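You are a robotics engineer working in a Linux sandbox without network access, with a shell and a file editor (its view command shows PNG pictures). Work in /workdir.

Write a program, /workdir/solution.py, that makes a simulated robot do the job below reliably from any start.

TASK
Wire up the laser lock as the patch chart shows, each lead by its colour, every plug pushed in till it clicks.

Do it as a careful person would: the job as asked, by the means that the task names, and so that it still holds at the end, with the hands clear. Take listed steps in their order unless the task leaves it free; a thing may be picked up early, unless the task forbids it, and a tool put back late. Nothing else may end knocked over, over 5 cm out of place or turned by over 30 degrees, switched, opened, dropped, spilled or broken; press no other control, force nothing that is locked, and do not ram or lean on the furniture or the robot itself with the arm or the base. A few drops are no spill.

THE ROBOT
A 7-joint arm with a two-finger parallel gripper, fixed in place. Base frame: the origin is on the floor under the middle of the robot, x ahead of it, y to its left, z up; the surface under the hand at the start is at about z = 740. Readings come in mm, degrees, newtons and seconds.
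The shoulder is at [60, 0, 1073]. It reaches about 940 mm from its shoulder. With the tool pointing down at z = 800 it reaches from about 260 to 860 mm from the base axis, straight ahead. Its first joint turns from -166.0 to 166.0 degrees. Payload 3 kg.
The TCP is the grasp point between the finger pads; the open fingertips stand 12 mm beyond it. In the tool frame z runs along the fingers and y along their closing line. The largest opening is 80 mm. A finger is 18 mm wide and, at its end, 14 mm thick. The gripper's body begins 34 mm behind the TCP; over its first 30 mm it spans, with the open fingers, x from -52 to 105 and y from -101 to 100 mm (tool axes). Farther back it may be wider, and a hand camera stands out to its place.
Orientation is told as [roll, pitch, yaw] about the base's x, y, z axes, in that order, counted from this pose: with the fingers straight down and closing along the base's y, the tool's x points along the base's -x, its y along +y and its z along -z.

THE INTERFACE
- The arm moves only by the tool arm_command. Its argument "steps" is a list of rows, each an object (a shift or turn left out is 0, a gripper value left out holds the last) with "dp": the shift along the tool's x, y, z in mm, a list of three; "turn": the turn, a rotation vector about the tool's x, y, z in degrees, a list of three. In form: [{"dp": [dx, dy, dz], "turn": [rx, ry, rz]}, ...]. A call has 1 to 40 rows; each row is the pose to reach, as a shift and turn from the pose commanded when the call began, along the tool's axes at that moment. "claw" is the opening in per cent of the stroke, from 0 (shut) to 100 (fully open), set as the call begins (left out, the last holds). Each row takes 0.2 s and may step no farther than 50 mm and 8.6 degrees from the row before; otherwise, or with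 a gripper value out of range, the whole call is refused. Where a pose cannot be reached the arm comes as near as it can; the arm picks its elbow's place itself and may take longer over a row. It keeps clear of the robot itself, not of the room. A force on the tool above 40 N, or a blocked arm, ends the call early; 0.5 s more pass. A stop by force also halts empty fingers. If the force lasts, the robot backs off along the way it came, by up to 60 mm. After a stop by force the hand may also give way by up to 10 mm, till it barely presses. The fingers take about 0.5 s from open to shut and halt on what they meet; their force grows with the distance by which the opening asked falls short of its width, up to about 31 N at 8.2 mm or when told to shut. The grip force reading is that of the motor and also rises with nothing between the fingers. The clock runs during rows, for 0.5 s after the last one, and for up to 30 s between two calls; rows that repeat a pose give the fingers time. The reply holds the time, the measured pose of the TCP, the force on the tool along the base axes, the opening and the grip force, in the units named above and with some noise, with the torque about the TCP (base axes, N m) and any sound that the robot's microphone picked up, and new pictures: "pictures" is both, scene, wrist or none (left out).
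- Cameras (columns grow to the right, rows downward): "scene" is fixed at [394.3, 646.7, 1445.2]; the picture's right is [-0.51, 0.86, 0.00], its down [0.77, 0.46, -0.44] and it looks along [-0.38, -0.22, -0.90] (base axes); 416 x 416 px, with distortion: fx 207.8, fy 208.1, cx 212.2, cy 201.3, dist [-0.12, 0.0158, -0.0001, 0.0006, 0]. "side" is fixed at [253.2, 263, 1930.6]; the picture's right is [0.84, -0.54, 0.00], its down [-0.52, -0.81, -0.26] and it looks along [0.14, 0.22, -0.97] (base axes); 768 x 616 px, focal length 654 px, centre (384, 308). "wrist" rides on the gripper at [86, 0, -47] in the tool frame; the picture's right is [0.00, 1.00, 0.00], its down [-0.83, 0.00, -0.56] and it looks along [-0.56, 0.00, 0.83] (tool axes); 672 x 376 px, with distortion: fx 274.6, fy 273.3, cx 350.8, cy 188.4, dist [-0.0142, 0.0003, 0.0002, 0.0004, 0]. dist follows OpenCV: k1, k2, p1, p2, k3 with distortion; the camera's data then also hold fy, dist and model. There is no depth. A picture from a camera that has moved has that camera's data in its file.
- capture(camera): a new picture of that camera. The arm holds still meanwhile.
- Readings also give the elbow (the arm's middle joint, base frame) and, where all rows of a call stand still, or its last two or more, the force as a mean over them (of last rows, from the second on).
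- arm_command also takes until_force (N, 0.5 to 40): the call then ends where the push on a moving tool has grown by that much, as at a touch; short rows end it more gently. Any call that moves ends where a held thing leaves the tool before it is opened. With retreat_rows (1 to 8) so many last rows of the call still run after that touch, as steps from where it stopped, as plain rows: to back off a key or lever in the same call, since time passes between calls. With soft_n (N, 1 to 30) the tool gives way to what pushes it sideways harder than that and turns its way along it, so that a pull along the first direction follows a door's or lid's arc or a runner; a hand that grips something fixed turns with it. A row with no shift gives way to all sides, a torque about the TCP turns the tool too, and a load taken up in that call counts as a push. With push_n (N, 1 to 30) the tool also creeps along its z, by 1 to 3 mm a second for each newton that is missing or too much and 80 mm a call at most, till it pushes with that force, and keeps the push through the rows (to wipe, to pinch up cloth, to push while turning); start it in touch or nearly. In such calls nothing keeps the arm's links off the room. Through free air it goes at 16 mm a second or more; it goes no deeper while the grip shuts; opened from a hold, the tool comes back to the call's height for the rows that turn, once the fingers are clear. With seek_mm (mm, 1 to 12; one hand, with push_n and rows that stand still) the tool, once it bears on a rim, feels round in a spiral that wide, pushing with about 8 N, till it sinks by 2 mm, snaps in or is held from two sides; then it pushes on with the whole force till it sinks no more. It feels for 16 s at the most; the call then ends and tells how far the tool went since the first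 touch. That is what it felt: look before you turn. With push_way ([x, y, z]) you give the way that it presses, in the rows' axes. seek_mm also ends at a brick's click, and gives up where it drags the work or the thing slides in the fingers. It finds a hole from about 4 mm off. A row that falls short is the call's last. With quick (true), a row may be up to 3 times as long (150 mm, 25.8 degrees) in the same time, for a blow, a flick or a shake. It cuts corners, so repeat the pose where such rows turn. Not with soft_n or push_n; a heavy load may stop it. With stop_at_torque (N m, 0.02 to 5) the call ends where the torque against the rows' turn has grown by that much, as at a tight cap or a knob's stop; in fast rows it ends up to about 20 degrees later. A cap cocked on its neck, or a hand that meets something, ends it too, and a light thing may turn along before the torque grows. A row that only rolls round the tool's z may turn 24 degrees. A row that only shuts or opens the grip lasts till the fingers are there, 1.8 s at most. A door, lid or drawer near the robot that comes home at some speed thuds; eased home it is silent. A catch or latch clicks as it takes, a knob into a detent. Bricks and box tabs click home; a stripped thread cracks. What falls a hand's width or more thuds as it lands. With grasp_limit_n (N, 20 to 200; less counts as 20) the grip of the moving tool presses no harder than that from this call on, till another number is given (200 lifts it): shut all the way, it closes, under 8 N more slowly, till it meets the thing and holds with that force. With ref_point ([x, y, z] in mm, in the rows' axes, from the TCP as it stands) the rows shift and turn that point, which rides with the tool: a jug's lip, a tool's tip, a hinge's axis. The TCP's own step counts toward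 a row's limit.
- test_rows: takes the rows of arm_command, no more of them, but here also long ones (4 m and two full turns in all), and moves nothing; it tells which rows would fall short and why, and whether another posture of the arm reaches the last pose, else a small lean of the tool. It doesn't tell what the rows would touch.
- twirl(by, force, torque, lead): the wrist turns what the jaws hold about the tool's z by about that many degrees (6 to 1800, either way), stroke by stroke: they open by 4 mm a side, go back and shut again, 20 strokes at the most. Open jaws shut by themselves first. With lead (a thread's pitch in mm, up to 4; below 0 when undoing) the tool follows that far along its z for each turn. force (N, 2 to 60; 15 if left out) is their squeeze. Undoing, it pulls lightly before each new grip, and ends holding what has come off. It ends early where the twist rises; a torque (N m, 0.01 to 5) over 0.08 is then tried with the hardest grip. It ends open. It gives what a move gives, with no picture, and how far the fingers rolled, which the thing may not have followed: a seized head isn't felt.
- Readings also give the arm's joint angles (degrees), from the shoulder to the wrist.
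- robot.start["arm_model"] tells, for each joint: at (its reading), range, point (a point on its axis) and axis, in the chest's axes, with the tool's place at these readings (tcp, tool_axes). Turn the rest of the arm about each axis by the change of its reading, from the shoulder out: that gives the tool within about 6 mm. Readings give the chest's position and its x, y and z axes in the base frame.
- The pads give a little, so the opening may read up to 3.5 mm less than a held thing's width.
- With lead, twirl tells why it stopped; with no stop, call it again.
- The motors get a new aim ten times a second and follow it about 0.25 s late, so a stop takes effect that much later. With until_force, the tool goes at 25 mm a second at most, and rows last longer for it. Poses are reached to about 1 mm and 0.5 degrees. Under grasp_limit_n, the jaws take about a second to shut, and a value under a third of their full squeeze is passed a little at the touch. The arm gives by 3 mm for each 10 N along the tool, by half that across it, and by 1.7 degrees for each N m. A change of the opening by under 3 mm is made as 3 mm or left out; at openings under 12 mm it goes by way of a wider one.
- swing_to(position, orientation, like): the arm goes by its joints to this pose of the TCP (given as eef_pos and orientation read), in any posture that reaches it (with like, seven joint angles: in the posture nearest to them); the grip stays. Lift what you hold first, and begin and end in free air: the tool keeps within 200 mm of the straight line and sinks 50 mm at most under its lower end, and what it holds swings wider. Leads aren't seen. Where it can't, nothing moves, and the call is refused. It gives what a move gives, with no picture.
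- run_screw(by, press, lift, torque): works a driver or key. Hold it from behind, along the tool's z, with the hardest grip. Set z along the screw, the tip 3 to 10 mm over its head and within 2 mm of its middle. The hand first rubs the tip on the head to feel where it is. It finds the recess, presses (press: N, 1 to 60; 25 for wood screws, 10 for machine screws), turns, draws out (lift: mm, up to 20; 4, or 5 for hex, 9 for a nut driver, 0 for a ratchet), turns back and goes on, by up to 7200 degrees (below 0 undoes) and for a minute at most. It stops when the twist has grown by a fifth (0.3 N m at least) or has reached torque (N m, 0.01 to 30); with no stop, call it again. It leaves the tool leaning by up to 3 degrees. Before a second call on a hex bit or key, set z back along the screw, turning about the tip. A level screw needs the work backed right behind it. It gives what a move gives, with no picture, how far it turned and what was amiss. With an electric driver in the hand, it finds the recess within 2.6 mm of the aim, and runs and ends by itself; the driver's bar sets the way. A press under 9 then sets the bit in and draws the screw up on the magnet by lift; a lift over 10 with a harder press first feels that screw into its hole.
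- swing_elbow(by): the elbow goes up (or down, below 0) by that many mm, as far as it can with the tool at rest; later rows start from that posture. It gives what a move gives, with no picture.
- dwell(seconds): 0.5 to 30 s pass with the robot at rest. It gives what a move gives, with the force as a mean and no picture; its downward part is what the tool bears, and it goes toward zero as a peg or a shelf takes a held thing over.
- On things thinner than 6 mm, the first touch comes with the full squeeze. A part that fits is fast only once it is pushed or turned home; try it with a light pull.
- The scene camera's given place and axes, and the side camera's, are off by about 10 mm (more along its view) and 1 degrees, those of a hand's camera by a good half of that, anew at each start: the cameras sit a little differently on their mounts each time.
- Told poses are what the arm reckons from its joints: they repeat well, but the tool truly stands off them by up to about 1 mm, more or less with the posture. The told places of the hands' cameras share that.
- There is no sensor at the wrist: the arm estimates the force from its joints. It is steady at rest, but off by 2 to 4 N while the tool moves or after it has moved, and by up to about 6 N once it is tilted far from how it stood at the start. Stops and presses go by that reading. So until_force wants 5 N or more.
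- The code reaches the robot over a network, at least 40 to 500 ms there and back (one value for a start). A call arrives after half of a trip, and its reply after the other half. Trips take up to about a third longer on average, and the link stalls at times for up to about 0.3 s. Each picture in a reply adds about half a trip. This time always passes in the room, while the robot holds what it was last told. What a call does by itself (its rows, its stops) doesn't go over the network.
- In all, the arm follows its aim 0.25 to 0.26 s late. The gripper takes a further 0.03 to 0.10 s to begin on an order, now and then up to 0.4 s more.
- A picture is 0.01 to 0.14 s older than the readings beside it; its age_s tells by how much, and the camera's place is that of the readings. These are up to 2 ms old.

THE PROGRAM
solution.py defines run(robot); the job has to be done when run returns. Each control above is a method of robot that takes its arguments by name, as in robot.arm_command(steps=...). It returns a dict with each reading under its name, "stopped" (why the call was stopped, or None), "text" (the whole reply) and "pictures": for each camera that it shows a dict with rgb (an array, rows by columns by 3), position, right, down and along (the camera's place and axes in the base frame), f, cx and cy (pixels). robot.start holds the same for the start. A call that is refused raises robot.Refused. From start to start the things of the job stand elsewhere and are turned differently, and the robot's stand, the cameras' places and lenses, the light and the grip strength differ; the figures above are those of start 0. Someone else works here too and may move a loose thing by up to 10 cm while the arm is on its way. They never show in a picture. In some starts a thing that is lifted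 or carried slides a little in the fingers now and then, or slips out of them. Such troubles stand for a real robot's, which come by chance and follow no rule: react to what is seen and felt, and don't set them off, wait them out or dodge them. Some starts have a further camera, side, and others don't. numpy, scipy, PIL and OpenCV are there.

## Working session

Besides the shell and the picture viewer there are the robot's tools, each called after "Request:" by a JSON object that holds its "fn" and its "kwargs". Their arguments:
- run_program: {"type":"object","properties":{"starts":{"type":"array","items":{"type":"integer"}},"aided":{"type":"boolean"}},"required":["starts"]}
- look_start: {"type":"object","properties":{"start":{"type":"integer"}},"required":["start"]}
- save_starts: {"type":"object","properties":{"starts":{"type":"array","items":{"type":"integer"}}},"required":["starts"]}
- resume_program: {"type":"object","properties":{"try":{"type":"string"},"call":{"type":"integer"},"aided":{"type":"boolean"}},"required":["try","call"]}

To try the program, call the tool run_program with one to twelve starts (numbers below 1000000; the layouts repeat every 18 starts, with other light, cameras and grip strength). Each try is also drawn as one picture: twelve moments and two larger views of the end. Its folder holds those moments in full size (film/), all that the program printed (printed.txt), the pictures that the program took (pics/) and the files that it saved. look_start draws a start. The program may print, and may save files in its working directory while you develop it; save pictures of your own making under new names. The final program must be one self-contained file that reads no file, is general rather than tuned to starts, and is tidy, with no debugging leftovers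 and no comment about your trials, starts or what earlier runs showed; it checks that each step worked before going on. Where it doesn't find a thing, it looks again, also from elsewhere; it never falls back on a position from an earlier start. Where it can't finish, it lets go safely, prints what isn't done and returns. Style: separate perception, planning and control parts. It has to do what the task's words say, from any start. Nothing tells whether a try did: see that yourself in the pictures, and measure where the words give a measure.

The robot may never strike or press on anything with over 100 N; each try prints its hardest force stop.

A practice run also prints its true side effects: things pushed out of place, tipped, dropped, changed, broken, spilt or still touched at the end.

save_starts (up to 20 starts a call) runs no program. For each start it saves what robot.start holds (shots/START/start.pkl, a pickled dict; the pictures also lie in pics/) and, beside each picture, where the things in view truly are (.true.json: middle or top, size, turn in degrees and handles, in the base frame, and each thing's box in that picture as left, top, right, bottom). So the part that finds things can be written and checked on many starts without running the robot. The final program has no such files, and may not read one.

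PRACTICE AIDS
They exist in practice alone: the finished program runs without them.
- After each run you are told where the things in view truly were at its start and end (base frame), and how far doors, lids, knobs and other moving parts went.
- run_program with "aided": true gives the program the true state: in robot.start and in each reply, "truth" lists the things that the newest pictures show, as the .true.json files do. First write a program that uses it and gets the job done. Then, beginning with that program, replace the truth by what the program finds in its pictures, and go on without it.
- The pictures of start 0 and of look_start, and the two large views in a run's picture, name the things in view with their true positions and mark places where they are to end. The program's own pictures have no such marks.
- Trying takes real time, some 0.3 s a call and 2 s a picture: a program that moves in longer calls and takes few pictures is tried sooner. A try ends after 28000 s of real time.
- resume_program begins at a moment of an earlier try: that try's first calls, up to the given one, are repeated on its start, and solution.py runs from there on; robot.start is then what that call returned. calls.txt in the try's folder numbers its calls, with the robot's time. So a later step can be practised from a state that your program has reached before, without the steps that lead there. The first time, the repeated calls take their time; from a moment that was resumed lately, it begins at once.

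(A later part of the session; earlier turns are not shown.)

View /workdir/v/scene.png

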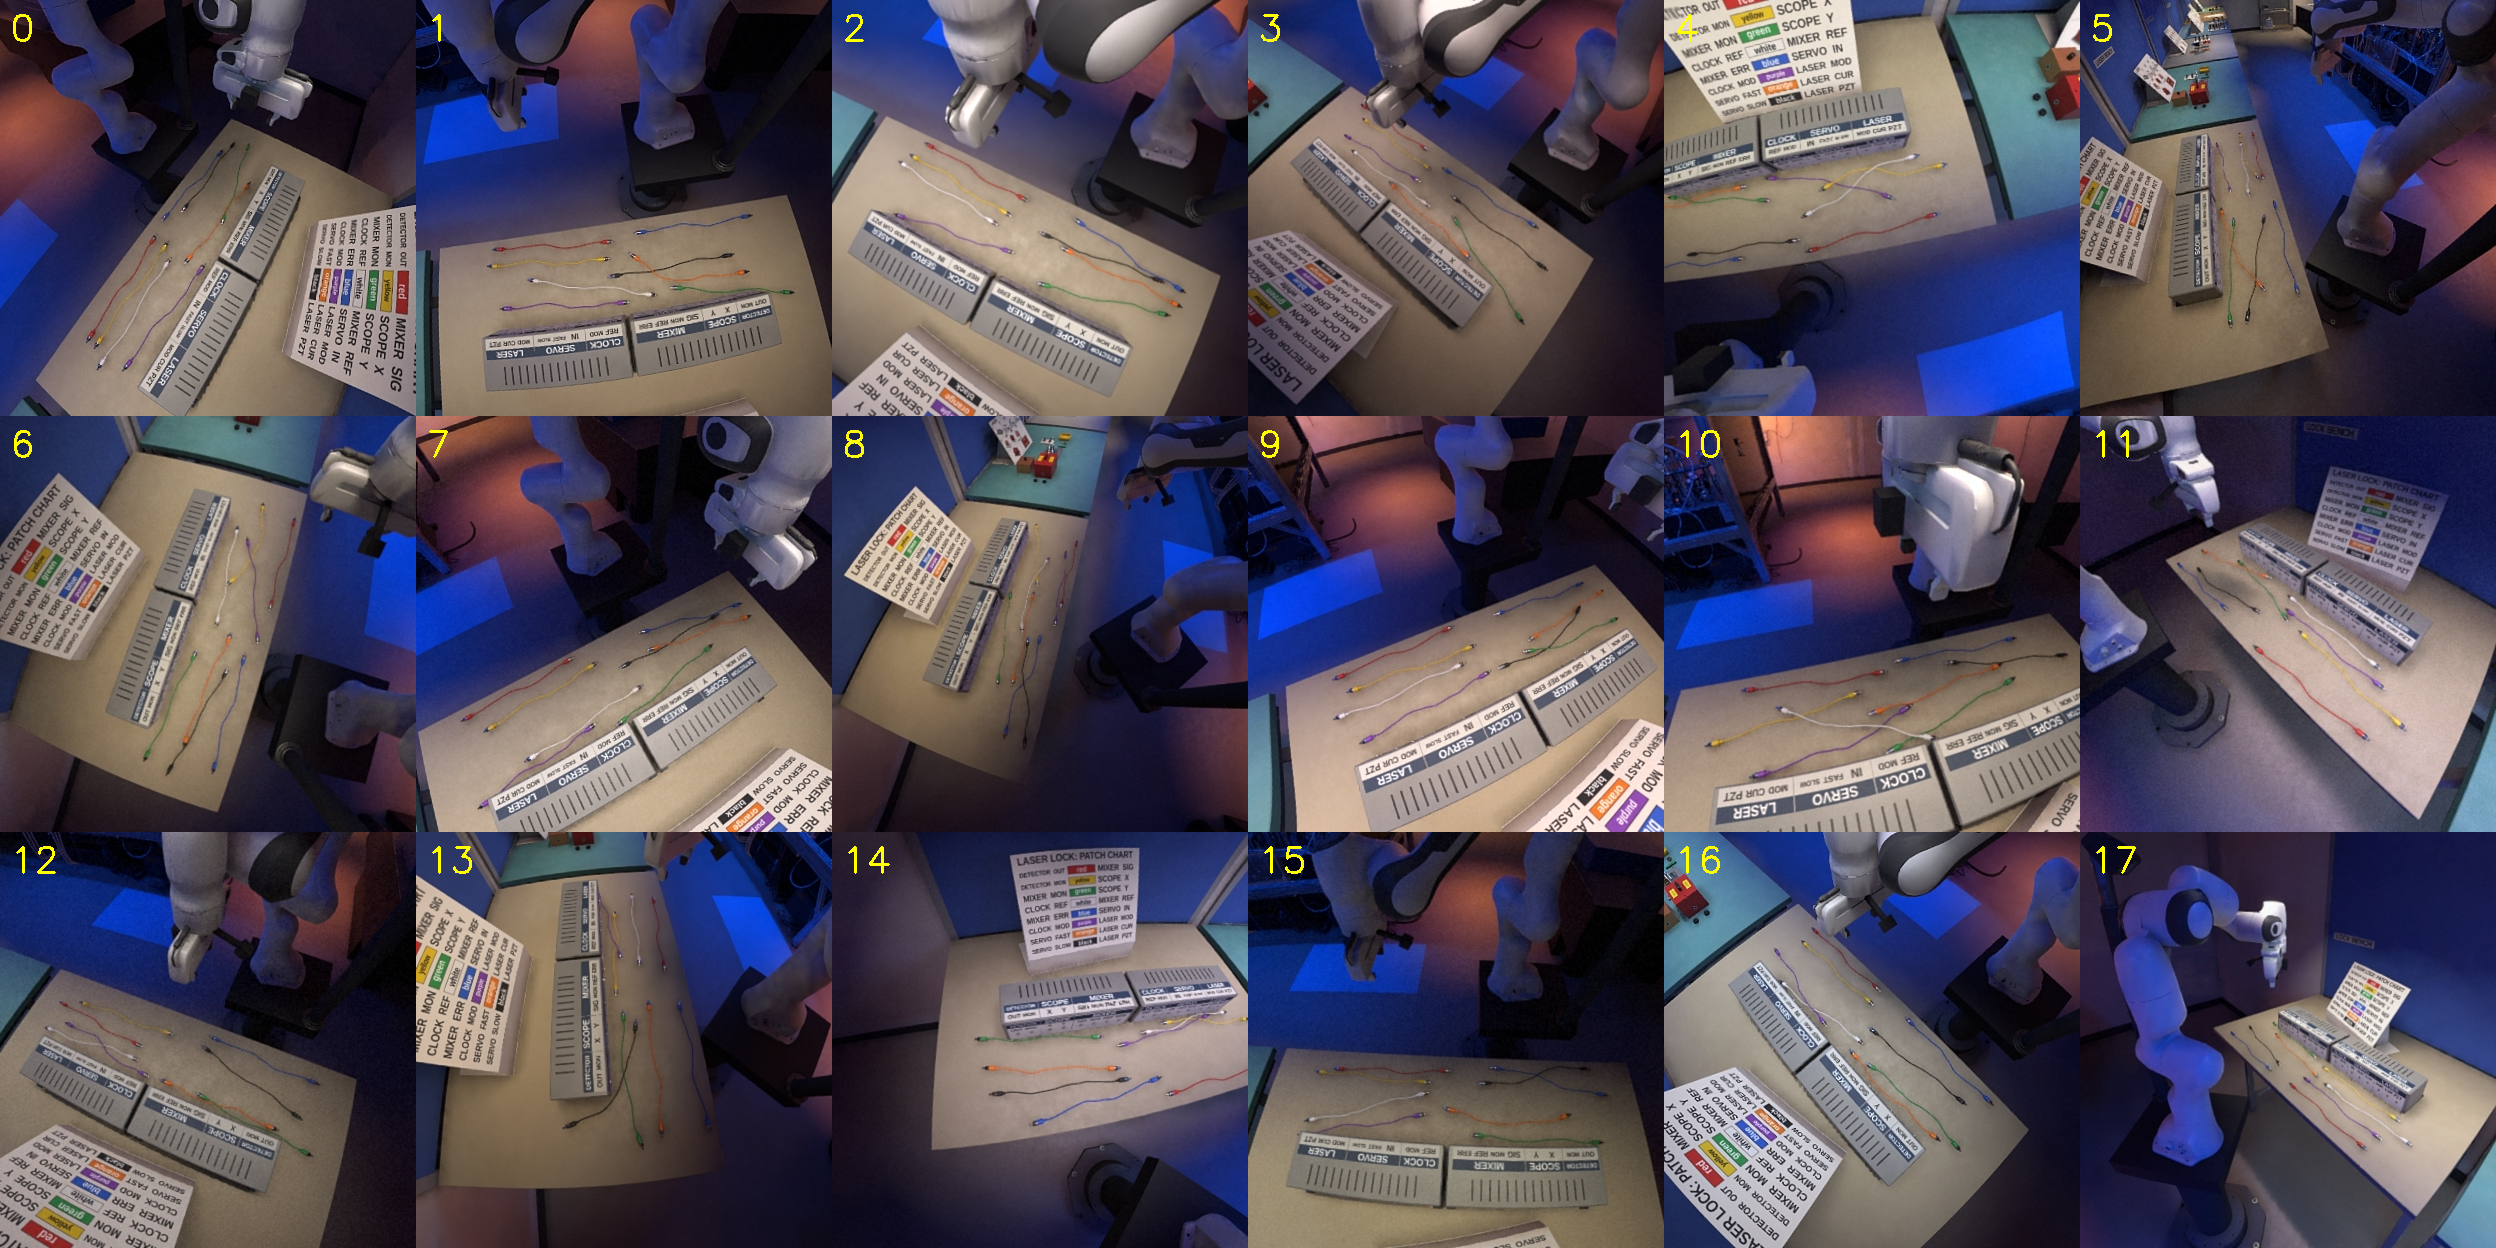

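View /workdir/v/wrist.png

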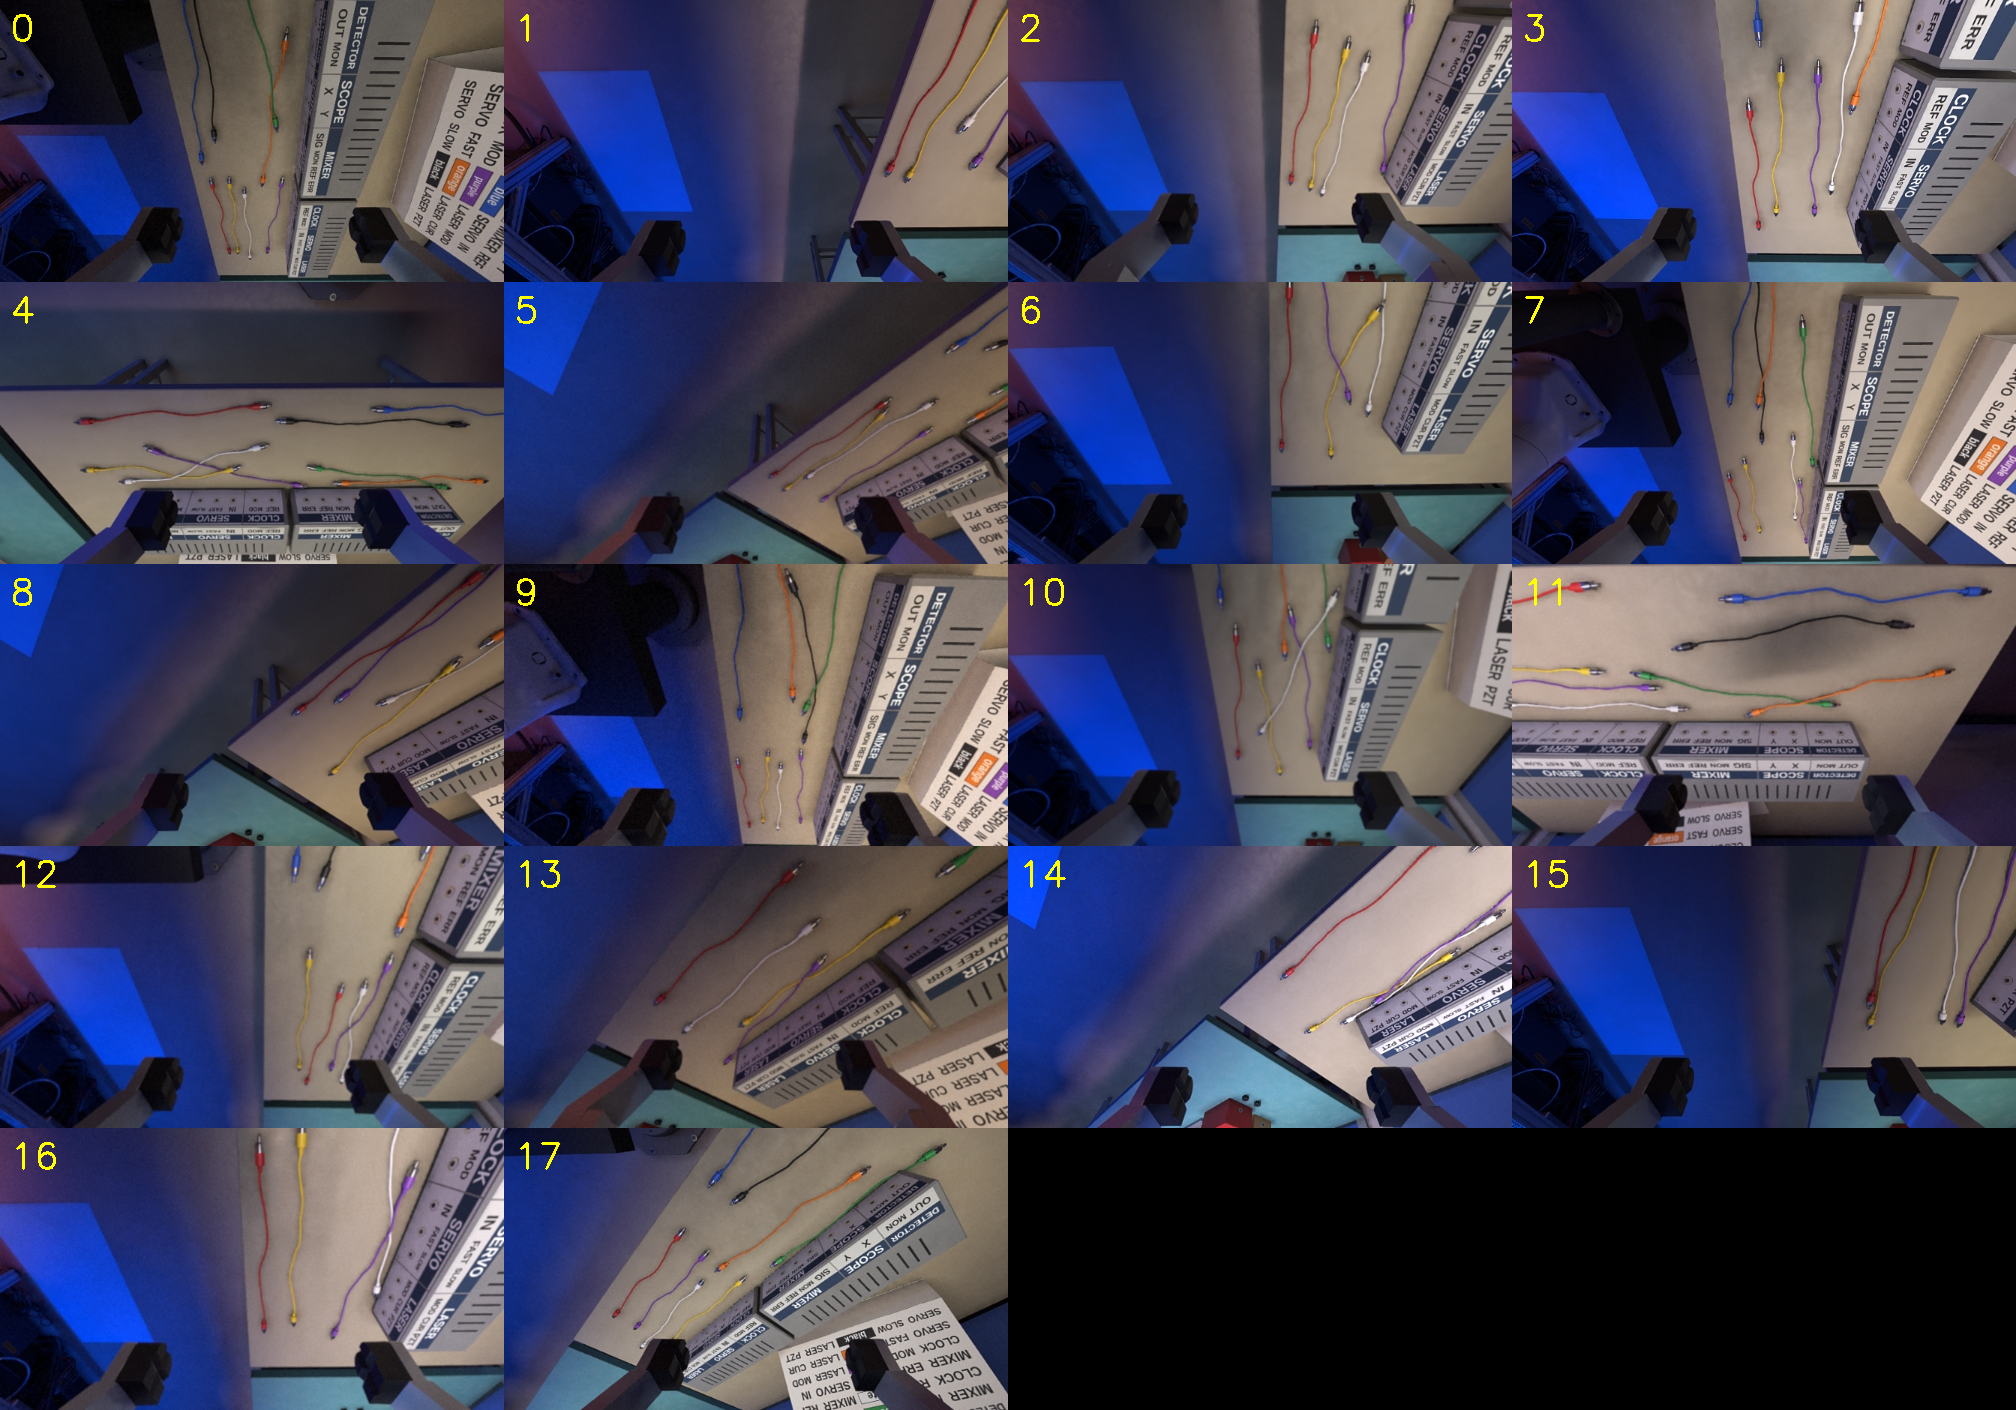

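```bash
cd /workdir; cat > common.py <<'EOF'
import numpy as np, pickle, time
from scipy.spatial.transform import Rotation as Rot
R0=np.diag([-1.,1.,-1.])
def R_of(o): return Rot.from_euler('xyz',o,degrees=True).as_matrix()@R0
def o_of(R): return Rot.from_matrix(R@R0.T).as_euler('xyz',degrees=True)
class Arm:
    def __init__(s,robot):
        s.r=robot; s.last=robot.start
        s.p=np.array(robot.start['eef_pos'],float); s.R=R_of(robot.start['orientation'])
        s.log=[]
    def move(s,p,R=None,step=40,astep=7,hold=0,**kw):
        R=s.R if R is None else R
        p=np.array(p,float)
        dp=s.R.T@(p-s.p); rv=Rot.from_matrix(s.R.T@R).as_rotvec(degrees=True)
        n=int(max(1,np.ceil(np.linalg.norm(dp)/step),np.ceil(np.linalg.norm(rv)/astep)))
        rows=[{'dp':(dp*(i+1)/n).tolist(),'turn':(rv*(i+1)/n).tolist()} for i in range(n)]
        rows+= [rows[-1]]*hold
        t=time.time()
        r=s.r.arm_command(steps=rows,**kw)
        s.last=r; s.log.append(r)
        if r['stopped']:
            s.p=np.array(r['eef_pos'],float); s.R=R_of(r['orientation'])
        else:
            s.p=p; s.R=R
        print('move',np.round(p,1),np.round(o_of(R),1),{k:v for k,v in kw.items()},'wall %.1f'%(time.time()-t))
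        print('   ',r['text'].replace('\n',' | '))
        return r
    def save(s,name='log.pkl'):
        pickle.dump([s.r.start]+s.log,open(name,'wb'))
def down(yaw,tilt=0):
    # tool -x points along heading yaw; tilt leans the fingers toward the heading
    return Rot.from_euler('z',yaw,degrees=True).as_matrix()@Rot.from_euler('y',-tilt,degrees=True).as_matrix()@R0
EOF
cat common.py > solution.py; cat >> solution.py <<'EOF'
def run(robot):
    a=Arm(robot)
    print([ (t['name'],t['centre']) for t in robot.start.get('truth',[])])
    a.move([250,450,1000],down(90),pictures='both')
    robot.capture(camera='side')
    a.move([150,520,900],down(90),pictures='wrist')
    a.move([150,540,830],down(90,15),pictures='both')
    a.move([400,540,830],down(90,15),pictures='wrist')
    r=a.move([400,560,800],down(90,15),pictures='both')
    print(r.get('truth'))
    a.save()
EOF
```

```text
(no output)
```

Request:
{"fn": "run_program", "kwargs": {"starts": [0], "aided": true}}

```text
start 0: the program ran to its end; ended at 12 s after 6 calls; force stops 0; side effects: none; picture: runs/002_start0/film.png
truly, at the start (base frame, mm): red coaxial lead middle [522.0, 391.0, 743.0]; red plug middle [346.0, 382.0, 746.0], turned -86.0 degrees; red plug middle [698.0, 399.0, 746.0], turned 92.0 degrees; yellow coaxial lead middle [520.0, 430.0, 743.0]; yellow plug middle [344.0, 431.0, 746.0], turned 90.0 degrees; yellow plug middle [696.0, 431.0, 746.0], turned -89.0 degrees; green coaxial lead middle [-16.0, 516.0, 744.0]; green plug middle [-188.0, 478.0, 746.0], turned -78.0 degrees; green plug middle [157.0, 551.0, 746.0], turned 103.0 degrees; white coaxial lead middle [561.0, 474.0, 743.0]; white plug middle [384.0, 470.0, 746.0], turned -89.0 degrees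; white plug middle [737.0, 475.0, 746.0], turned 90.0 degrees; blue coaxial lead middle [81.0, 381.0, 743.0]; blue plug middle [-95.0, 392.0, 746.0], turned -93.0 degrees; blue plug middle [257.0, 368.0, 746.0], turned 85.0 degrees; purple coaxial lead middle [518.0, 558.0, 743.0]
truly, at the end (base frame, mm): red coaxial lead middle [522.0, 391.0, 743.0]; red plug middle [346.0, 382.0, 746.0], turned -86.0 degrees; red plug middle [698.0, 399.0, 746.0], turned 92.0 degrees; yellow coaxial lead middle [520.0, 430.0, 743.0]; yellow plug middle [344.0, 431.0, 746.0], turned 90.0 degrees; yellow plug middle [696.0, 431.0, 746.0], turned -89.0 degrees; green coaxial lead middle [-16.0, 516.0, 744.0]; green plug middle [-188.0, 478.0, 746.0], turned -78.0 degrees; green plug middle [157.0, 551.0, 746.0], turned 103.0 degrees; white coaxial lead middle [561.0, 474.0, 743.0]; white plug middle [384.0, 470.0, 746.0], turned -89.0 degrees; white plug middle [737.0, 475.0, 746.0], turned 90.0 degrees; blue coaxial lead middle [81.0, 381.0, 743.0]; blue plug middle [-95.0, 392.0, 746.0], turned -93.0 degrees; blue plug middle [257.0, 368.0, 746.0], turned 85.0 degrees; purple coaxial lead middle [518.0, 558.0, 743.0]
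al lead', 'centre': [522.0, 391.0, 743.0], 'corners': [[367.0, 383.0, 746.0], [677.0, 398.0, 746.0], [677.0, 398.0, 746.0], [367.0, 383.0, 746.0]], 'top_z': 746.0}, {'name': 'red plug', 'centre': [346.0, 382.0, 746.0], 'size': [13.0, 13.0, 46.0], 'yaw': -86.0, 'tilt': 90, 'foot_top_z': [739.0, 754.0]}, {'name': 'red plug', 'centre': [698.0, 399.0, 746.0], 'size': [13.0, 13.0, 46.0], 'yaw': 92.0, 'tilt': 90, 'foot_top_z': [739.0, 754.0]}, {'name': 'yellow coaxial lead', 'centre': [520.0, 430.0, 743.0], 'corners': [[365.0, 431.0, 746.0], [675.0, 431.0, 746.0], [675.0, 431.0, 746.0], [365.0, 431.0, 746.0]], 'top_z': 746.0}, {'name': 'yellow plug', 'centre': [344.0, 431.0, 746.0], 'size': [13.0, 13.0, 46.0], 'yaw': 90.0, 'tilt': 90, 'foot_top_z': [739.0, 754.0]}, {'name': 'yellow plug', 'centre': [696.0, 431.0, 746.0], 'size': [13.0, 13.0, 46.0], 'yaw': -89.0, 'tilt': 90, 'foot_top_z': [739.0, 754.0]}, {'name': 'green coaxial lead', 'centre': [-16.0, 516.0, 744.0], 'corners': [[-167.0, 483.0, 746.0], [136.0, 547.0, 747.0], [136.0, 547.0, 747.0], [-167.0, 483.0, 746.0]], 'top_z': 747.0}, {'name': 'green plug', 'centre': [-188.0, 478.0, 746.0], 'size': [13.0, 13.0, 46.0], 'yaw': -78.0, 'tilt': 90, 'foot_top_z': [739.0, 754.0]}, {'name': 'green plug', 'centre': [157.0, 551.0, 746.0], 'size': [13.0, 13.0, 46.0], 'yaw': 103.0, 'tilt': 90, 'foot_top_z': [739.0, 754.0]}, {'name': 'white coaxial lead', 'centre': [561.0, 474.0, 743.0], 'corners': [[406.0, 471.0, 746.0], [716.0, 475.0, 746.0], [716.0, 475.0, 746.0], [406.0, 471.0, 746.0]], 'top_z': 746.0}, {'name': 'white plug', 'centre': [384.0, 470.0, 746.0], 'size': [13.0, 13.0, 46.0], 'yaw': -89.0, 'tilt': 90, 'foot_top_z': [739.0, 754.0]}, {'name': 'white plug', 'centre': [737.0, 475.0, 746.0], 'size': [13.0, 13.0, 46.0], 'yaw':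 90.0, 'tilt': 90, 'foot_top_z': [739.0, 754.0]}, {'name': 'blue coaxial lead', 'centre': [81.0, 381.0, 743.0], 'corners': [[235.0, 369.0, 746.0], [235.0, 369.0, 746.0], [-74.0, 390.0, 746.0], [-74.0, 390.0, 746.0]], 'top_z': 746.0}, {'name': 'blue plug', 'centre': [-95.0, 392.0, 746.0], 'size': [13.0, 13.0, 46.0], 'yaw': -93.0, 'tilt': 90, 'foot_top_z': [739.0, 754.0]}, {'name': 'blue plug', 'centre': [257.0, 368.0, 746.0], 'size': [13.0, 13.0, 46.0], 'yaw': 85.0, 'tilt': 90, 'foot_top_z': [739.0, 754.0]}, {'name': 'purple coaxial lead', 'centre': [518.0, 558.0, 743.0], 'corners': [[672.0, 544.0, 746.0], [672.0, 544.0, 746.0], [364.0, 573.0, 746.0], [364.0, 573.0, 746.0]], 'top_z': 746.0}]
```

```bash
cd /workdir; ls -R runs | head -60; cut -c1-600 runs/002_start0/printed.txt; cat runs/002_start0/calls.txt | cut -c1-200
```

```text
runs:
002_start0

runs/002_start0:
calls.txt
film
film.png
log.pkl
pics
printed.txt
solution.py

runs/002_start0/film:
00_0s.png
01_0s.png
02_3s.png
03_3s.png
04_3s.png
05_7s.png
06_7s.png
07_11s.png
08_11s.png
09_11s.png
10_12s.png
11_12s.png

runs/002_start0/pics:
000_scene.json
000_scene.png
000_side.json
000_side.png
000_wrist.json
000_wrist.png
001_scene.json
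001_scene.png
001_wrist.json
001_wrist.png
002_side.json
002_side.png
003_wrist.json
003_wrist.png
004_scene.json
004_scene.png
004_wrist.json
004_wrist.png
005_wrist.json
005_wrist.png
006_scene.json
006_scene.png
006_wrist.json
006_wrist.png
[('red coaxial lead', [522.0, 391.0, 743.0]), ('red plug', [346.0, 382.0, 746.0]), ('red plug', [698.0, 399.0, 746.0]), ('yellow coaxial lead', [520.0, 430.0, 743.0]), ('yellow plug', [344.0, 431.0, 746.0]), ('yellow plug', [696.0, 431.0, 746.0]), ('green coaxial lead', [-16.0, 516.0, 744.0]), ('green plug', [-188.0, 478.0, 746.0]), ('green plug', [157.0, 551.0, 746.0]), ('white coaxial lead', [561.0, 474.0, 743.0]), ('white plug', [384.0, 470.0, 746.0]), ('white plug', [737.0, 475.0, 746.0]), ('blue coaxial lead', [81.0, 381.0, 743.0]), ('blue plug', [-95.0, 392.0, 746.0]), ('blue plug', [257
move [ 250.  450. 1000.] [ 0.  0. 90.] {'pictures': 'both'} wall 3.5
    time_s: 3.3 | eef_pos: [250.8, 450.1, 999.3] | orientation: [0.1, 0.0, 90.1] | contact_force: [1.0, 2.2, 1.0] | wrist_torque: [-0.14, 0.09, -0.09] | width: 80.1 | finger_force: 0.1 | joint angles: [51.6, -4.9, 15.3, 135.5, 1.8, 49.2, -24.5] | elbow: [75.0, 53.8, 1395.0] | joints allow a turn about the tool's z of: [140.0, -180.0] | chest position: [-0.0, 0.0, 1073.1] | chest axes: [[1.0, 0.0, 0.0], [0.0, 1.0, 0.0], [0.0, 0.0, 1.0]]
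move [150. 520. 900.] [ 0.  0. 90.] {'pictures': 'wrist'} wall 2.1
    time_s: 5.7 | eef_pos: [149.7, 520.3, 899.5] | orientation: [-0.1, 0.1, 89.8] | contact_force: [1.9, 2.2, 1.9] | wrist_torque: [-0.18, 0.18, -0.09] | width: 80.1 | finger_force: 0.0 | joint angles: [58.9, 12.6, 21.1, 131.6, -7.7, 37.0, -4.1] | elbow: [108.9, 138.8, 1365.1] | joints allow a turn about the tool's z of: [130.0, -240.0] | chest position: [-0.0, 0.0, 1073.1] | chest axes: [[1.0, 0.0, 0.0], [0.0, 1.0, 0.0], [0.0, 0.0, 1.0]]
move [150. 540. 830.] [  0. -15.  90.] {'pictures': 'both'} wall 2.2
    time_s: 7.3 | eef_pos: [150.3, 539.9, 829.9] | orientation: [-0.1, -15.1, 90.1] | contact_force: [0.4, -0.2, 1.6] | wrist_torque: [0.0, -0.03, 0.02] | width: 80.1 | finger_force: 0.0 | joint angles: [62.7, 22.8, 14.5, 136.6, -16.4, 6.8, 1.4] | elbow: [131.9, 184.1, 1333.1] | joints allow a turn about the tool's z of: [170.0, -250.0] | chest position: [-0.0, 0.0, 1073.1] | chest axes: [[1.0, 0.0, -0.0001], [0.0, 1.0, 0.0], [0.0001, 0.0, 1.0]]
move [400. 540. 830.] [  0. -15.  90.] {'pictures': 'wrist'} wall 2.6
    time_s: 9.9 | eef_pos: [400.4, 539.9, 829.8] | orientation: [0.1, -15.0, 90.2] | contact_force: [0.7, 0.5, 0.6] | wrist_torque: [-0.11, -0.01, -0.01] | width: 80.1 | finger_force: 0.0 | joint angles: [33.4, 34.7, 22.9, 116.4, -10.2, 19.5, -29.7] | elbow: [244.9, 159.9, 1288.9] | joints allow a turn about the tool's z of: [190.0, -210.0] | chest position: [-0.0, 0.0, 1073.1] | chest axes: [[1.0, 0.0, 0.0], [0.0, 1.0, 0.0], [0.0, 0.0, 1.0]]
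move [400. 560. 800.] [  0. -15.  90.] {'pictures': 'both'} wall 1.8
    time_s: 11.1 | eef_pos: [400.3, 560.1, 800.0] | orientation: [-0.1, -15.0, 90.1] | contact_force: [1.2, 0.9, 1.5] | wrist_torque: [-0.06, 0.15, -0.04] | width: 80.1 | finger_force: 0.1 | joint angles: [37.2, 40.3, 20.3, 111.5, -11.9, 18.4, -27.7] | elbow: [253.0, 181.9, 1264.0] | joints allow a turn about the tool's z of: [190.0, -210.0] | chest position: [-0.1, -0.1, 1073.1] | chest axes: [[1.0, -0.0001, 0.0001], [0.0001, 1.0, 0.0], [-0.0001, 0.0, 1.0]]
[{'name': 'red coaxial lead', 'centre': [522.0, 391.0, 743.0], 'corners': [[367.0, 383.0, 746.0], [677.0, 398.0, 746.0], [677.0, 398.0, 746.0], [367.0, 383.0, 746.0]], 'top_z': 746.0}, {'name': 'red plug', 'centre': [346.0, 382.0, 746.0], 'size': [13.0, 13.0, 46.0], 'yaw': -86.0, 'tilt': 90, 'foot_top_z': [739.0, 754.0]}, {'name': 'red plug', 'centre': [698.0, 399.0, 746.0], 'size': [13.0, 13.0, 46.0], 'yaw': 92.0, 'tilt': 90, 'foot_top_z': [739.0, 754.0]}, {'name': 'yellow coaxial lead', 'centre': [520.0, 430.0, 743.0], 'corners': [[365.0, 431.0, 746.0], [675.0, 431.0, 746.0], [675.0, 431.0, 
1 3.3 s arm_command
2 4.0 s capture
3 5.7 s arm_command
4 7.3 s arm_command
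5 9.9 s arm_command
6 11.1 s arm_command
```

View /workdir/runs/002_start0/film.png

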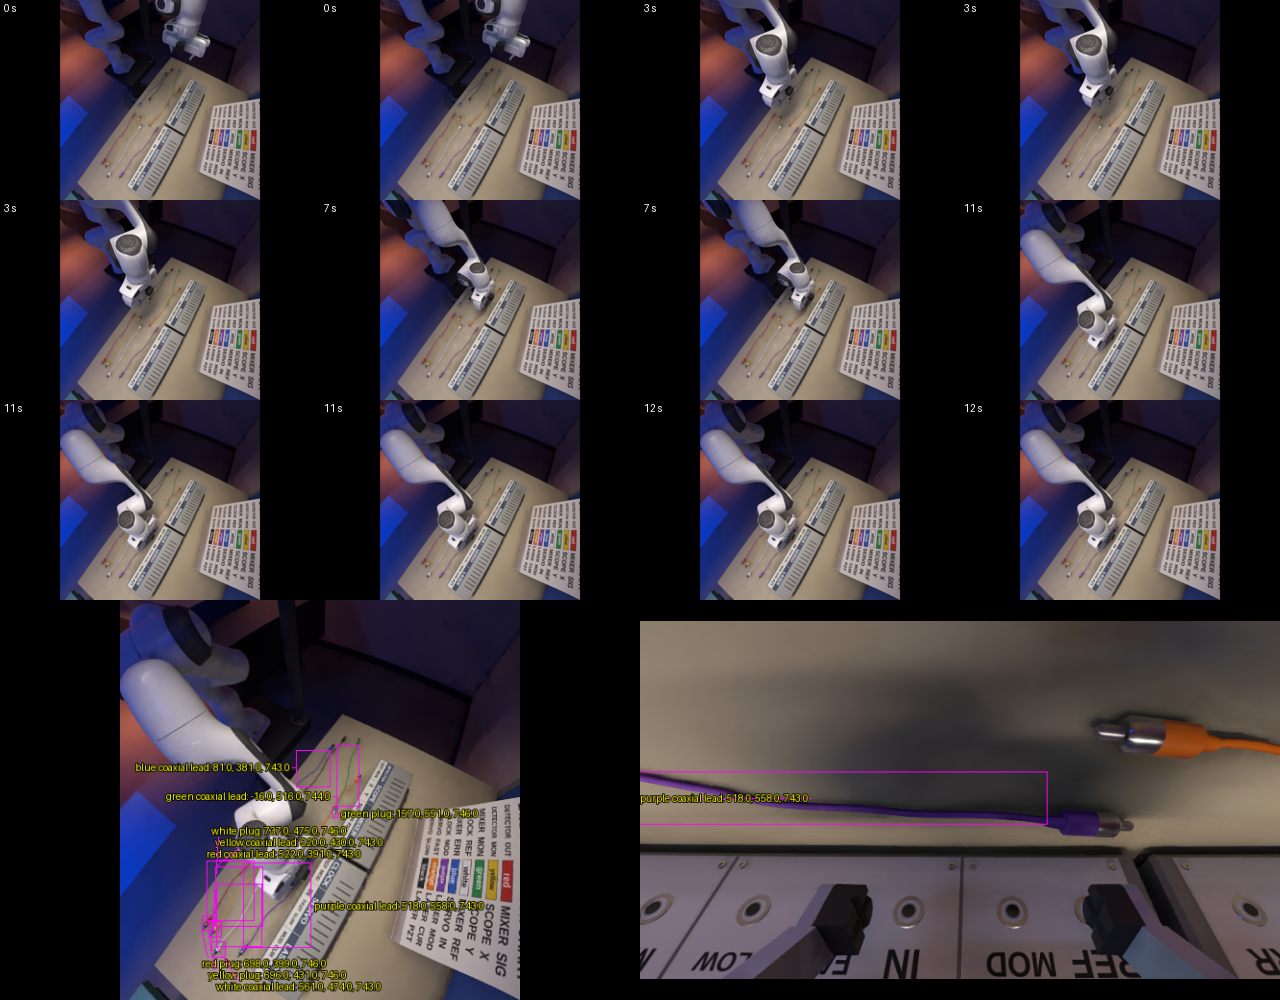

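```bash
cd /workdir; python3 -c "
import cv2, numpy as np
ims=[cv2.imread(f'runs/002_start0/pics/{i:03d}_wrist.png')[::-1,::-1] for i in (1,3,4,5)]
ims=[cv2.resize(im,None,fx=1.5,fy=1.5,interpolation=cv2.INTER_CUBIC) for im in ims]
cv2.imwrite('v/a.png',np.vstack([np.hstack(ims[:2]),np.hstack(ims[2:])]))
"
```

```text
(no output)
```

View /workdir/v/a.png

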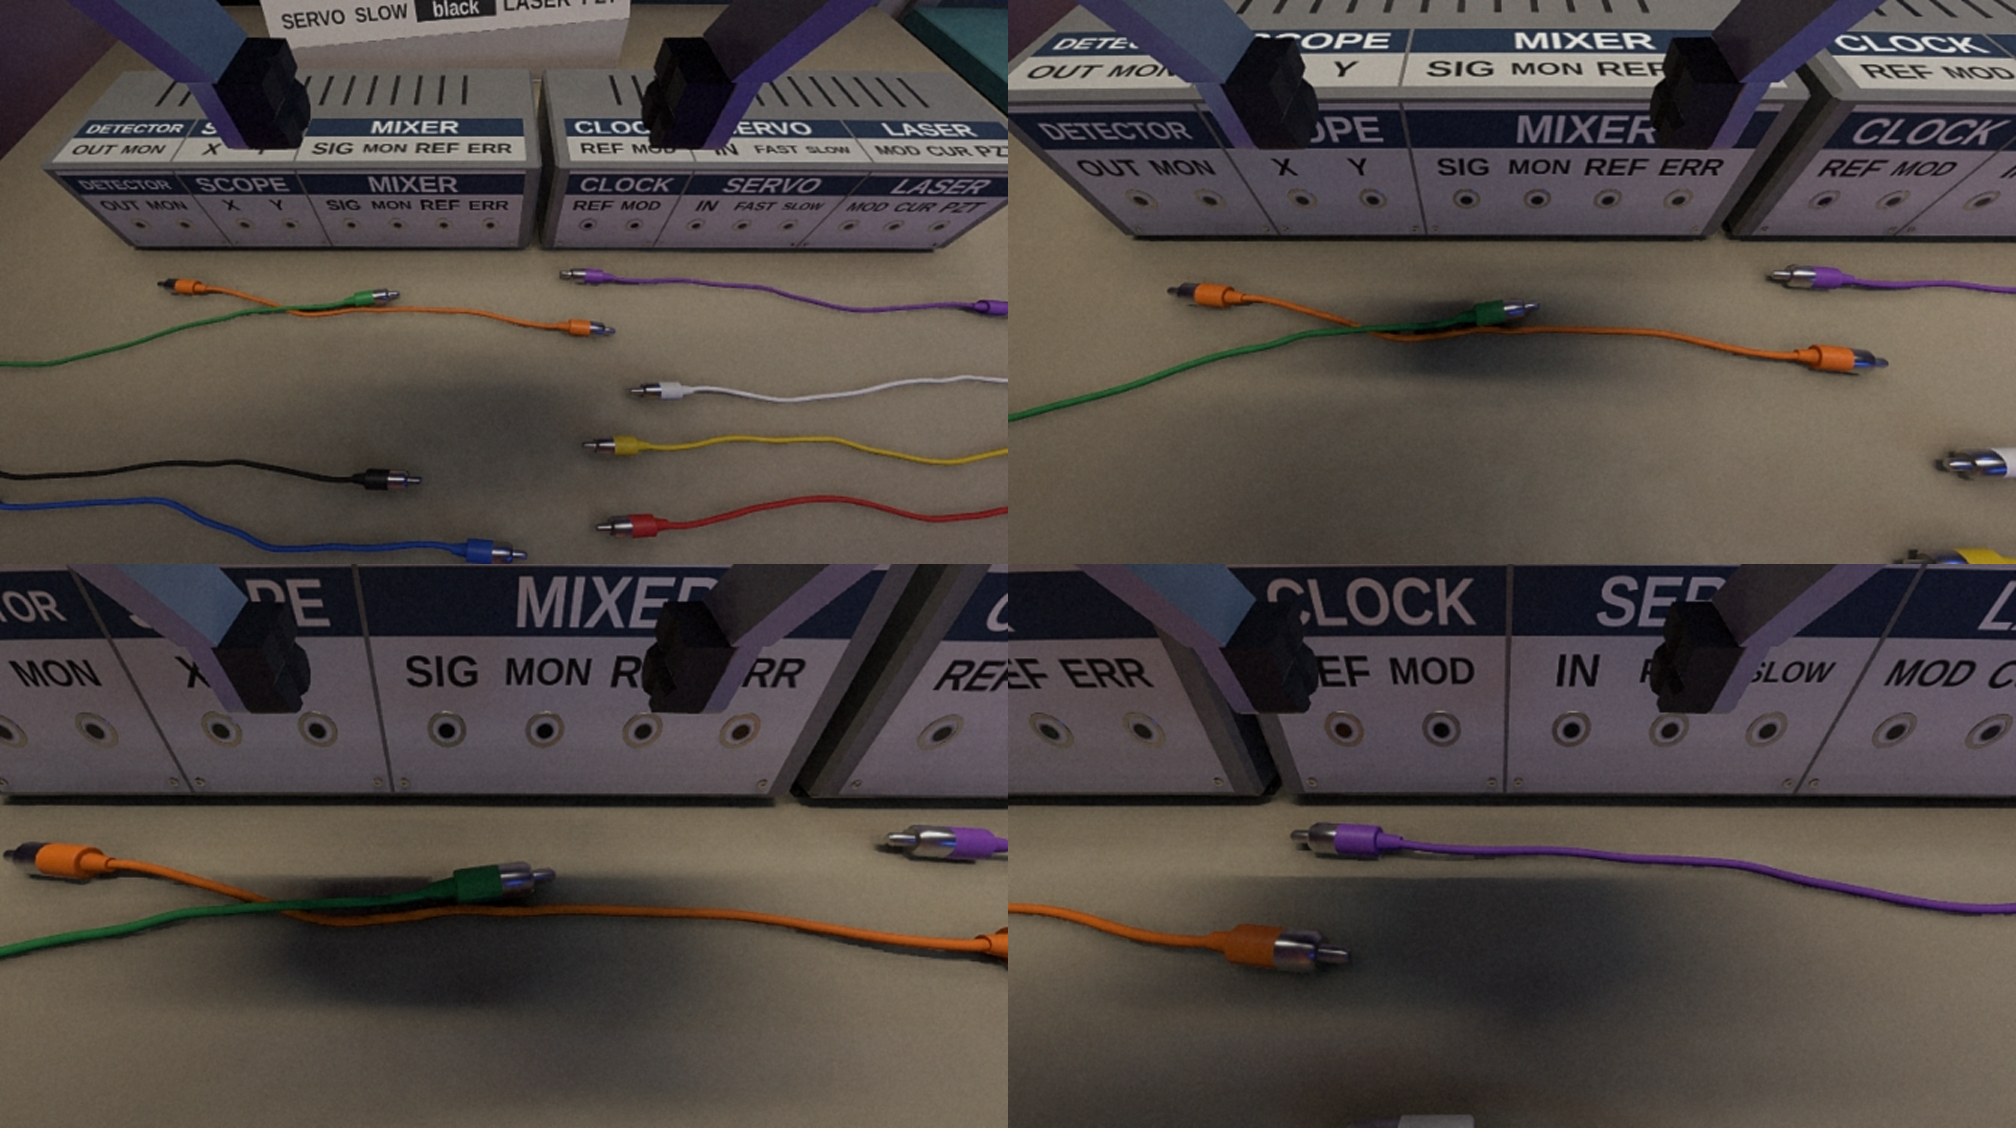

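```bash
cd /workdir; cat common.py > solution.py; cat >> solution.py <<'EOF'
def rolled(yaw,tilt,roll):
    return Rot.from_euler('z',yaw,degrees=True).as_matrix()@Rot.from_euler('y',-tilt,degrees=True).as_matrix()@Rot.from_euler('x',roll,degrees=True).as_matrix()@R0
def run(robot):
    a=Arm(robot)
    a.move([100,450,950],down(90),pictures='wrist',hold=2)
    for p,y,t,r in [([100,500,860],90,15,0),([100,500,860],90,35,0),([0,500,870],55,20,0),([200,500,870],125,20,0),([100,480,870],90,20,20),([100,480,870],90,20,-20),
                  ([50,545,800],90,15,0),([190,545,800],90,15,0),
                  ([300,480,880],90,25,0),([400,545,800],90,15,0),([520,545,810],90,15,0),([470,500,860],90,30,0),([380,500,870],55,20,0),([560,500,870],125,20,0)]:
        a.move(p,rolled(y,t,r),pictures='wrist',hold=2)
    a.move([346,382,830],down(180,0),pictures='wrist',hold=2)
    a.move([346,382,790],down(180,0),pictures='both',hold=2,claw=35)
    a.move([257,368,790],down(90,0),pictures='wrist',hold=2,claw=0)
    a.move([280,368,790],down(0,0),pictures='both',hold=2,claw=100)
    robot.capture(camera='side')
    a.save()
EOF
```

```text
(no output)
```

Request:
{"fn": "run_program", "kwargs": {"starts": [0]}}

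```text
start 0: the program ran to its end; ended at 53 s after 20 calls; force stops 0; side effects: none; picture: runs/003_start0/film.png
truly, at the start (base frame, mm): red coaxial lead middle [522.0, 391.0, 743.0]; red plug middle [346.0, 382.0, 746.0], turned -86.0 degrees; red plug middle [698.0, 399.0, 746.0], turned 92.0 degrees; yellow coaxial lead middle [520.0, 430.0, 743.0]; yellow plug middle [344.0, 431.0, 746.0], turned 90.0 degrees; yellow plug middle [696.0, 431.0, 746.0], turned -89.0 degrees; green coaxial lead middle [-16.0, 516.0, 744.0]; green plug middle [-188.0, 478.0, 746.0], turned -78.0 degrees; green plug middle [157.0, 551.0, 746.0], turned 103.0 degrees; white coaxial lead middle [561.0, 474.0, 743.0]; white plug middle [384.0, 470.0, 746.0], turned -89.0 degrees; white plug middle [737.0, 475.0, 746.0], turned 90.0 degrees; blue coaxial lead middle [81.0, 381.0, 743.0]; blue plug middle [-95.0, 392.0, 746.0], turned -93.0 degrees; blue plug middle [257.0, 368.0, 746.0], turned 85.0 degrees; purple coaxial lead middle [518.0, 558.0, 743.0]
truly, at the end (base frame, mm): red coaxial lead middle [522.0, 391.0, 743.0]; red plug middle [346.0, 382.0, 746.0], turned -86.0 degrees; red plug middle [698.0, 399.0, 746.0], turned 92.0 degrees; yellow coaxial lead middle [520.0, 430.0, 743.0]; yellow plug middle [344.0, 431.0, 746.0], turned 90.0 degrees; yellow plug middle [696.0, 431.0, 746.0], turned -89.0 degrees; green coaxial lead middle [-16.0, 516.0, 744.0]; green plug middle [-188.0, 478.0, 746.0], turned -78.0 degrees; green plug middle [157.0, 551.0, 746.0], turned 103.0 degrees; white coaxial lead middle [561.0, 474.0, 743.0]; white plug middle [384.0, 470.0, 746.0], turned -89.0 degrees; white plug middle [737.0, 475.0, 746.0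], turned 90.0 degrees; blue coaxial lead middle [81.0, 381.0, 743.0]; blue plug middle [-95.0, 392.0, 746.0], turned -93.0 degrees; blue plug middle [257.0, 368.0, 746.0], turned 85.0 degrees; purple coaxial lead middle [518.0, 558.0, 743.0]
 | finger_force: 0.0 | joint angles: [16.2, 45.4, 30.8, 91.0, -2.0, 46.5, -85.2] | elbow: [311.9, 116.9, 1244.0] | joints allow a turn about the tool's z of: [230.0, -140.0] | chest position: [-0.0, 0.0, 1073.1] | chest axes: [[1.0, 0.0, 0.0], [0.0, 1.0, 0.0], [0.0, 0.0, 1.0]]
move [346. 382. 830.] [  0.   0. 180.] {'pictures': 'wrist'} wall 3.0
    time_s: 42.1 | eef_pos: [345.9, 381.8, 830.2] | orientation: [0.1, 0.0, -179.8] | contact_force: [0.9, 1.1, 0.4] | mean force: [0.57, 0.99, 0.45] | wrist_torque: [-0.01, -0.01, -0.04] | width: 80.1 | finger_force: 0.1 | joint angles: [13.9, 19.1, 35.7, 140.6, -25.9, 26.1, -108.6] | elbow: [210.0, 87.1, 1350.1] | joints allow a turn about the tool's z of: [290.0, -120.0] | chest position: [-0.0, 0.0, 1073.1] | chest axes: [[1.0, 0.0, 0.0], [0.0, 1.0, 0.0], [0.0, 0.0, 1.0]]
move [346. 382. 790.] [  0.   0. 180.] {'pictures': 'both', 'claw': 35} wall 1.9
    time_s: 43.7 | eef_pos: [345.7, 382.2, 789.7] | orientation: [0.1, 0.0, -179.8] | contact_force: [0.5, 2.1, 2.1] | mean force: [0.79, 2.13, 1.42] | wrist_torque: [-0.09, -0.02, 0.07] | width: 28.3 | finger_force: 0.1 | joint angles: [19.1, 25.6, 29.0, 138.7, -34.0, 22.2, -102.5] | elbow: [236.9, 104.0, 1326.8] | joints allow a turn about the tool's z of: [290.0, -130.0] | chest position: [-0.0, 0.0, 1073.1] | chest axes: [[1.0, 0.0, 0.0], [0.0, 1.0, 0.0], [0.0, 0.0, 1.0]]
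move [257. 368. 790.] [ 0.  0. 90.] {'pictures': 'wrist', 'claw': 0} wall 3.7
    time_s: 47.8 | eef_pos: [257.0, 368.3, 790.1] | orientation: [0.1, 0.0, 90.1] | contact_force: [1.2, 0.7, 1.4] | mean force: [1.0, 0.69, 1.42] | wrist_torque: [0.02, -0.01, 0.06] | width: 0.0 | finger_force: 22.6 | joint angles: [44.1, 16.7, 14.0, 151.1, -17.1, 13.3, -15.8] | elbow: [166.0, 131.0, 1353.1] | joints allow a turn about the tool's z of: [190.0, -230.0] | chest position: [-0.0, 0.0, 1073.1] | chest axes: [[1.0, 0.0, 0.0], [0.0, 1.0, 0.0], [0.0, 0.0, 1.0]]
move [280. 368. 790.] [0. 0. 0.] {'pictures': 'both', 'claw': 100} wall 3.7
    time_s: 51.8 | eef_pos: [280.2, 367.5, 790.1] | orientation: [-0.1, 0.0, -0.1] | contact_force: [-0.3, 1.5, 1.8] | mean force: [-0.19, 1.52, 1.81] | wrist_torque: [-0.14, -0.09, -0.08] | width: 80.1 | finger_force: 0.1 | joint angles: [64.5, 17.0, -4.3, 149.5, 5.0, 13.6, 55.5] | elbow: [139.0, 152.1, 1350.9] | joints allow a turn about the tool's z of: [100.0, -310.0] | chest position: [-0.0, 0.0, 1073.1] | chest axes: [[1.0, 0.0, 0.0], [0.0, 1.0, 0.0], [0.0, 0.0, 1.0]]
```

```bash
cd /workdir; cat > mont.py <<'EOF'
import cv2, numpy as np, sys
def mont(ims,cols,scale=1.0,out='v/a.png',labels=None):
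    ims=[cv2.resize(im,None,fx=scale,fy=scale,interpolation=cv2.INTER_CUBIC if scale>1 else cv2.INTER_AREA) for im in ims]
    h=max(i.shape[0] for i in ims); w=max(i.shape[1] for i in ims)
    ims=[cv2.copyMakeBorder(i,0,h-i.shape[0],0,w-i.shape[1],cv2.BORDER_CONSTANT) for i in ims]
    if labels is not None:
        for i,l in zip(ims,labels): cv2.putText(i,str(l),(4,16),0,0.55,(0,255,255),1,cv2.LINE_AA)
    while len(ims)%cols: ims.append(ims[0]*0)
    cv2.imwrite(out,np.vstack([np.hstack(ims[r:r+cols]) for r in range(0,len(ims),cols)]))
if __name__=='__main__':
    import glob
    d=sys.argv[1]; cols=int(sys.argv[2]); scale=float(sys.argv[3]); ids=sys.argv[4:]
    d=glob.glob(f'runs/{d}*')[0]
    ims=[]
    for i in ids:
        if i.isdigit(): ims.append(np.ascontiguousarray(cv2.imread(f'{d}/pics/{int(i):03d}_wrist.png')[::-1,::-1]))
        else:
            n,c=i.split('_'); ims.append(cv2.imread(f'{d}/pics/{int(n):03d}_{c}.png'))
    mont(ims,cols,scale,labels=ids)
EOF
python3 mont.py 003 3 0.9 1 2 3 4 5 6 7 8 9 10 11 12 13 14 15 16 17 18
```

```text
[ WARN:0@0.023] global loadsave.cpp:275 findDecoder imread_('runs/003_start0/pics/003_wrist.png'): can't open/read file: check file path/integrity
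Traceback (most recent call last):
  File "/workdir/mont.py", line 16, in <module>
    if i.isdigit(): ims.append(np.ascontiguousarray(cv2.imread(f'{d}/pics/{int(i):03d}_wrist.png')[::-1,::-1]))
                                                    ~~~~~~~~~~~~~~~~~~~~~~~~~~~~~~~~~~~~~~~~~~~~~~^^^^^^^^^^^
TypeError: 'NoneType' object is not subscriptable
```

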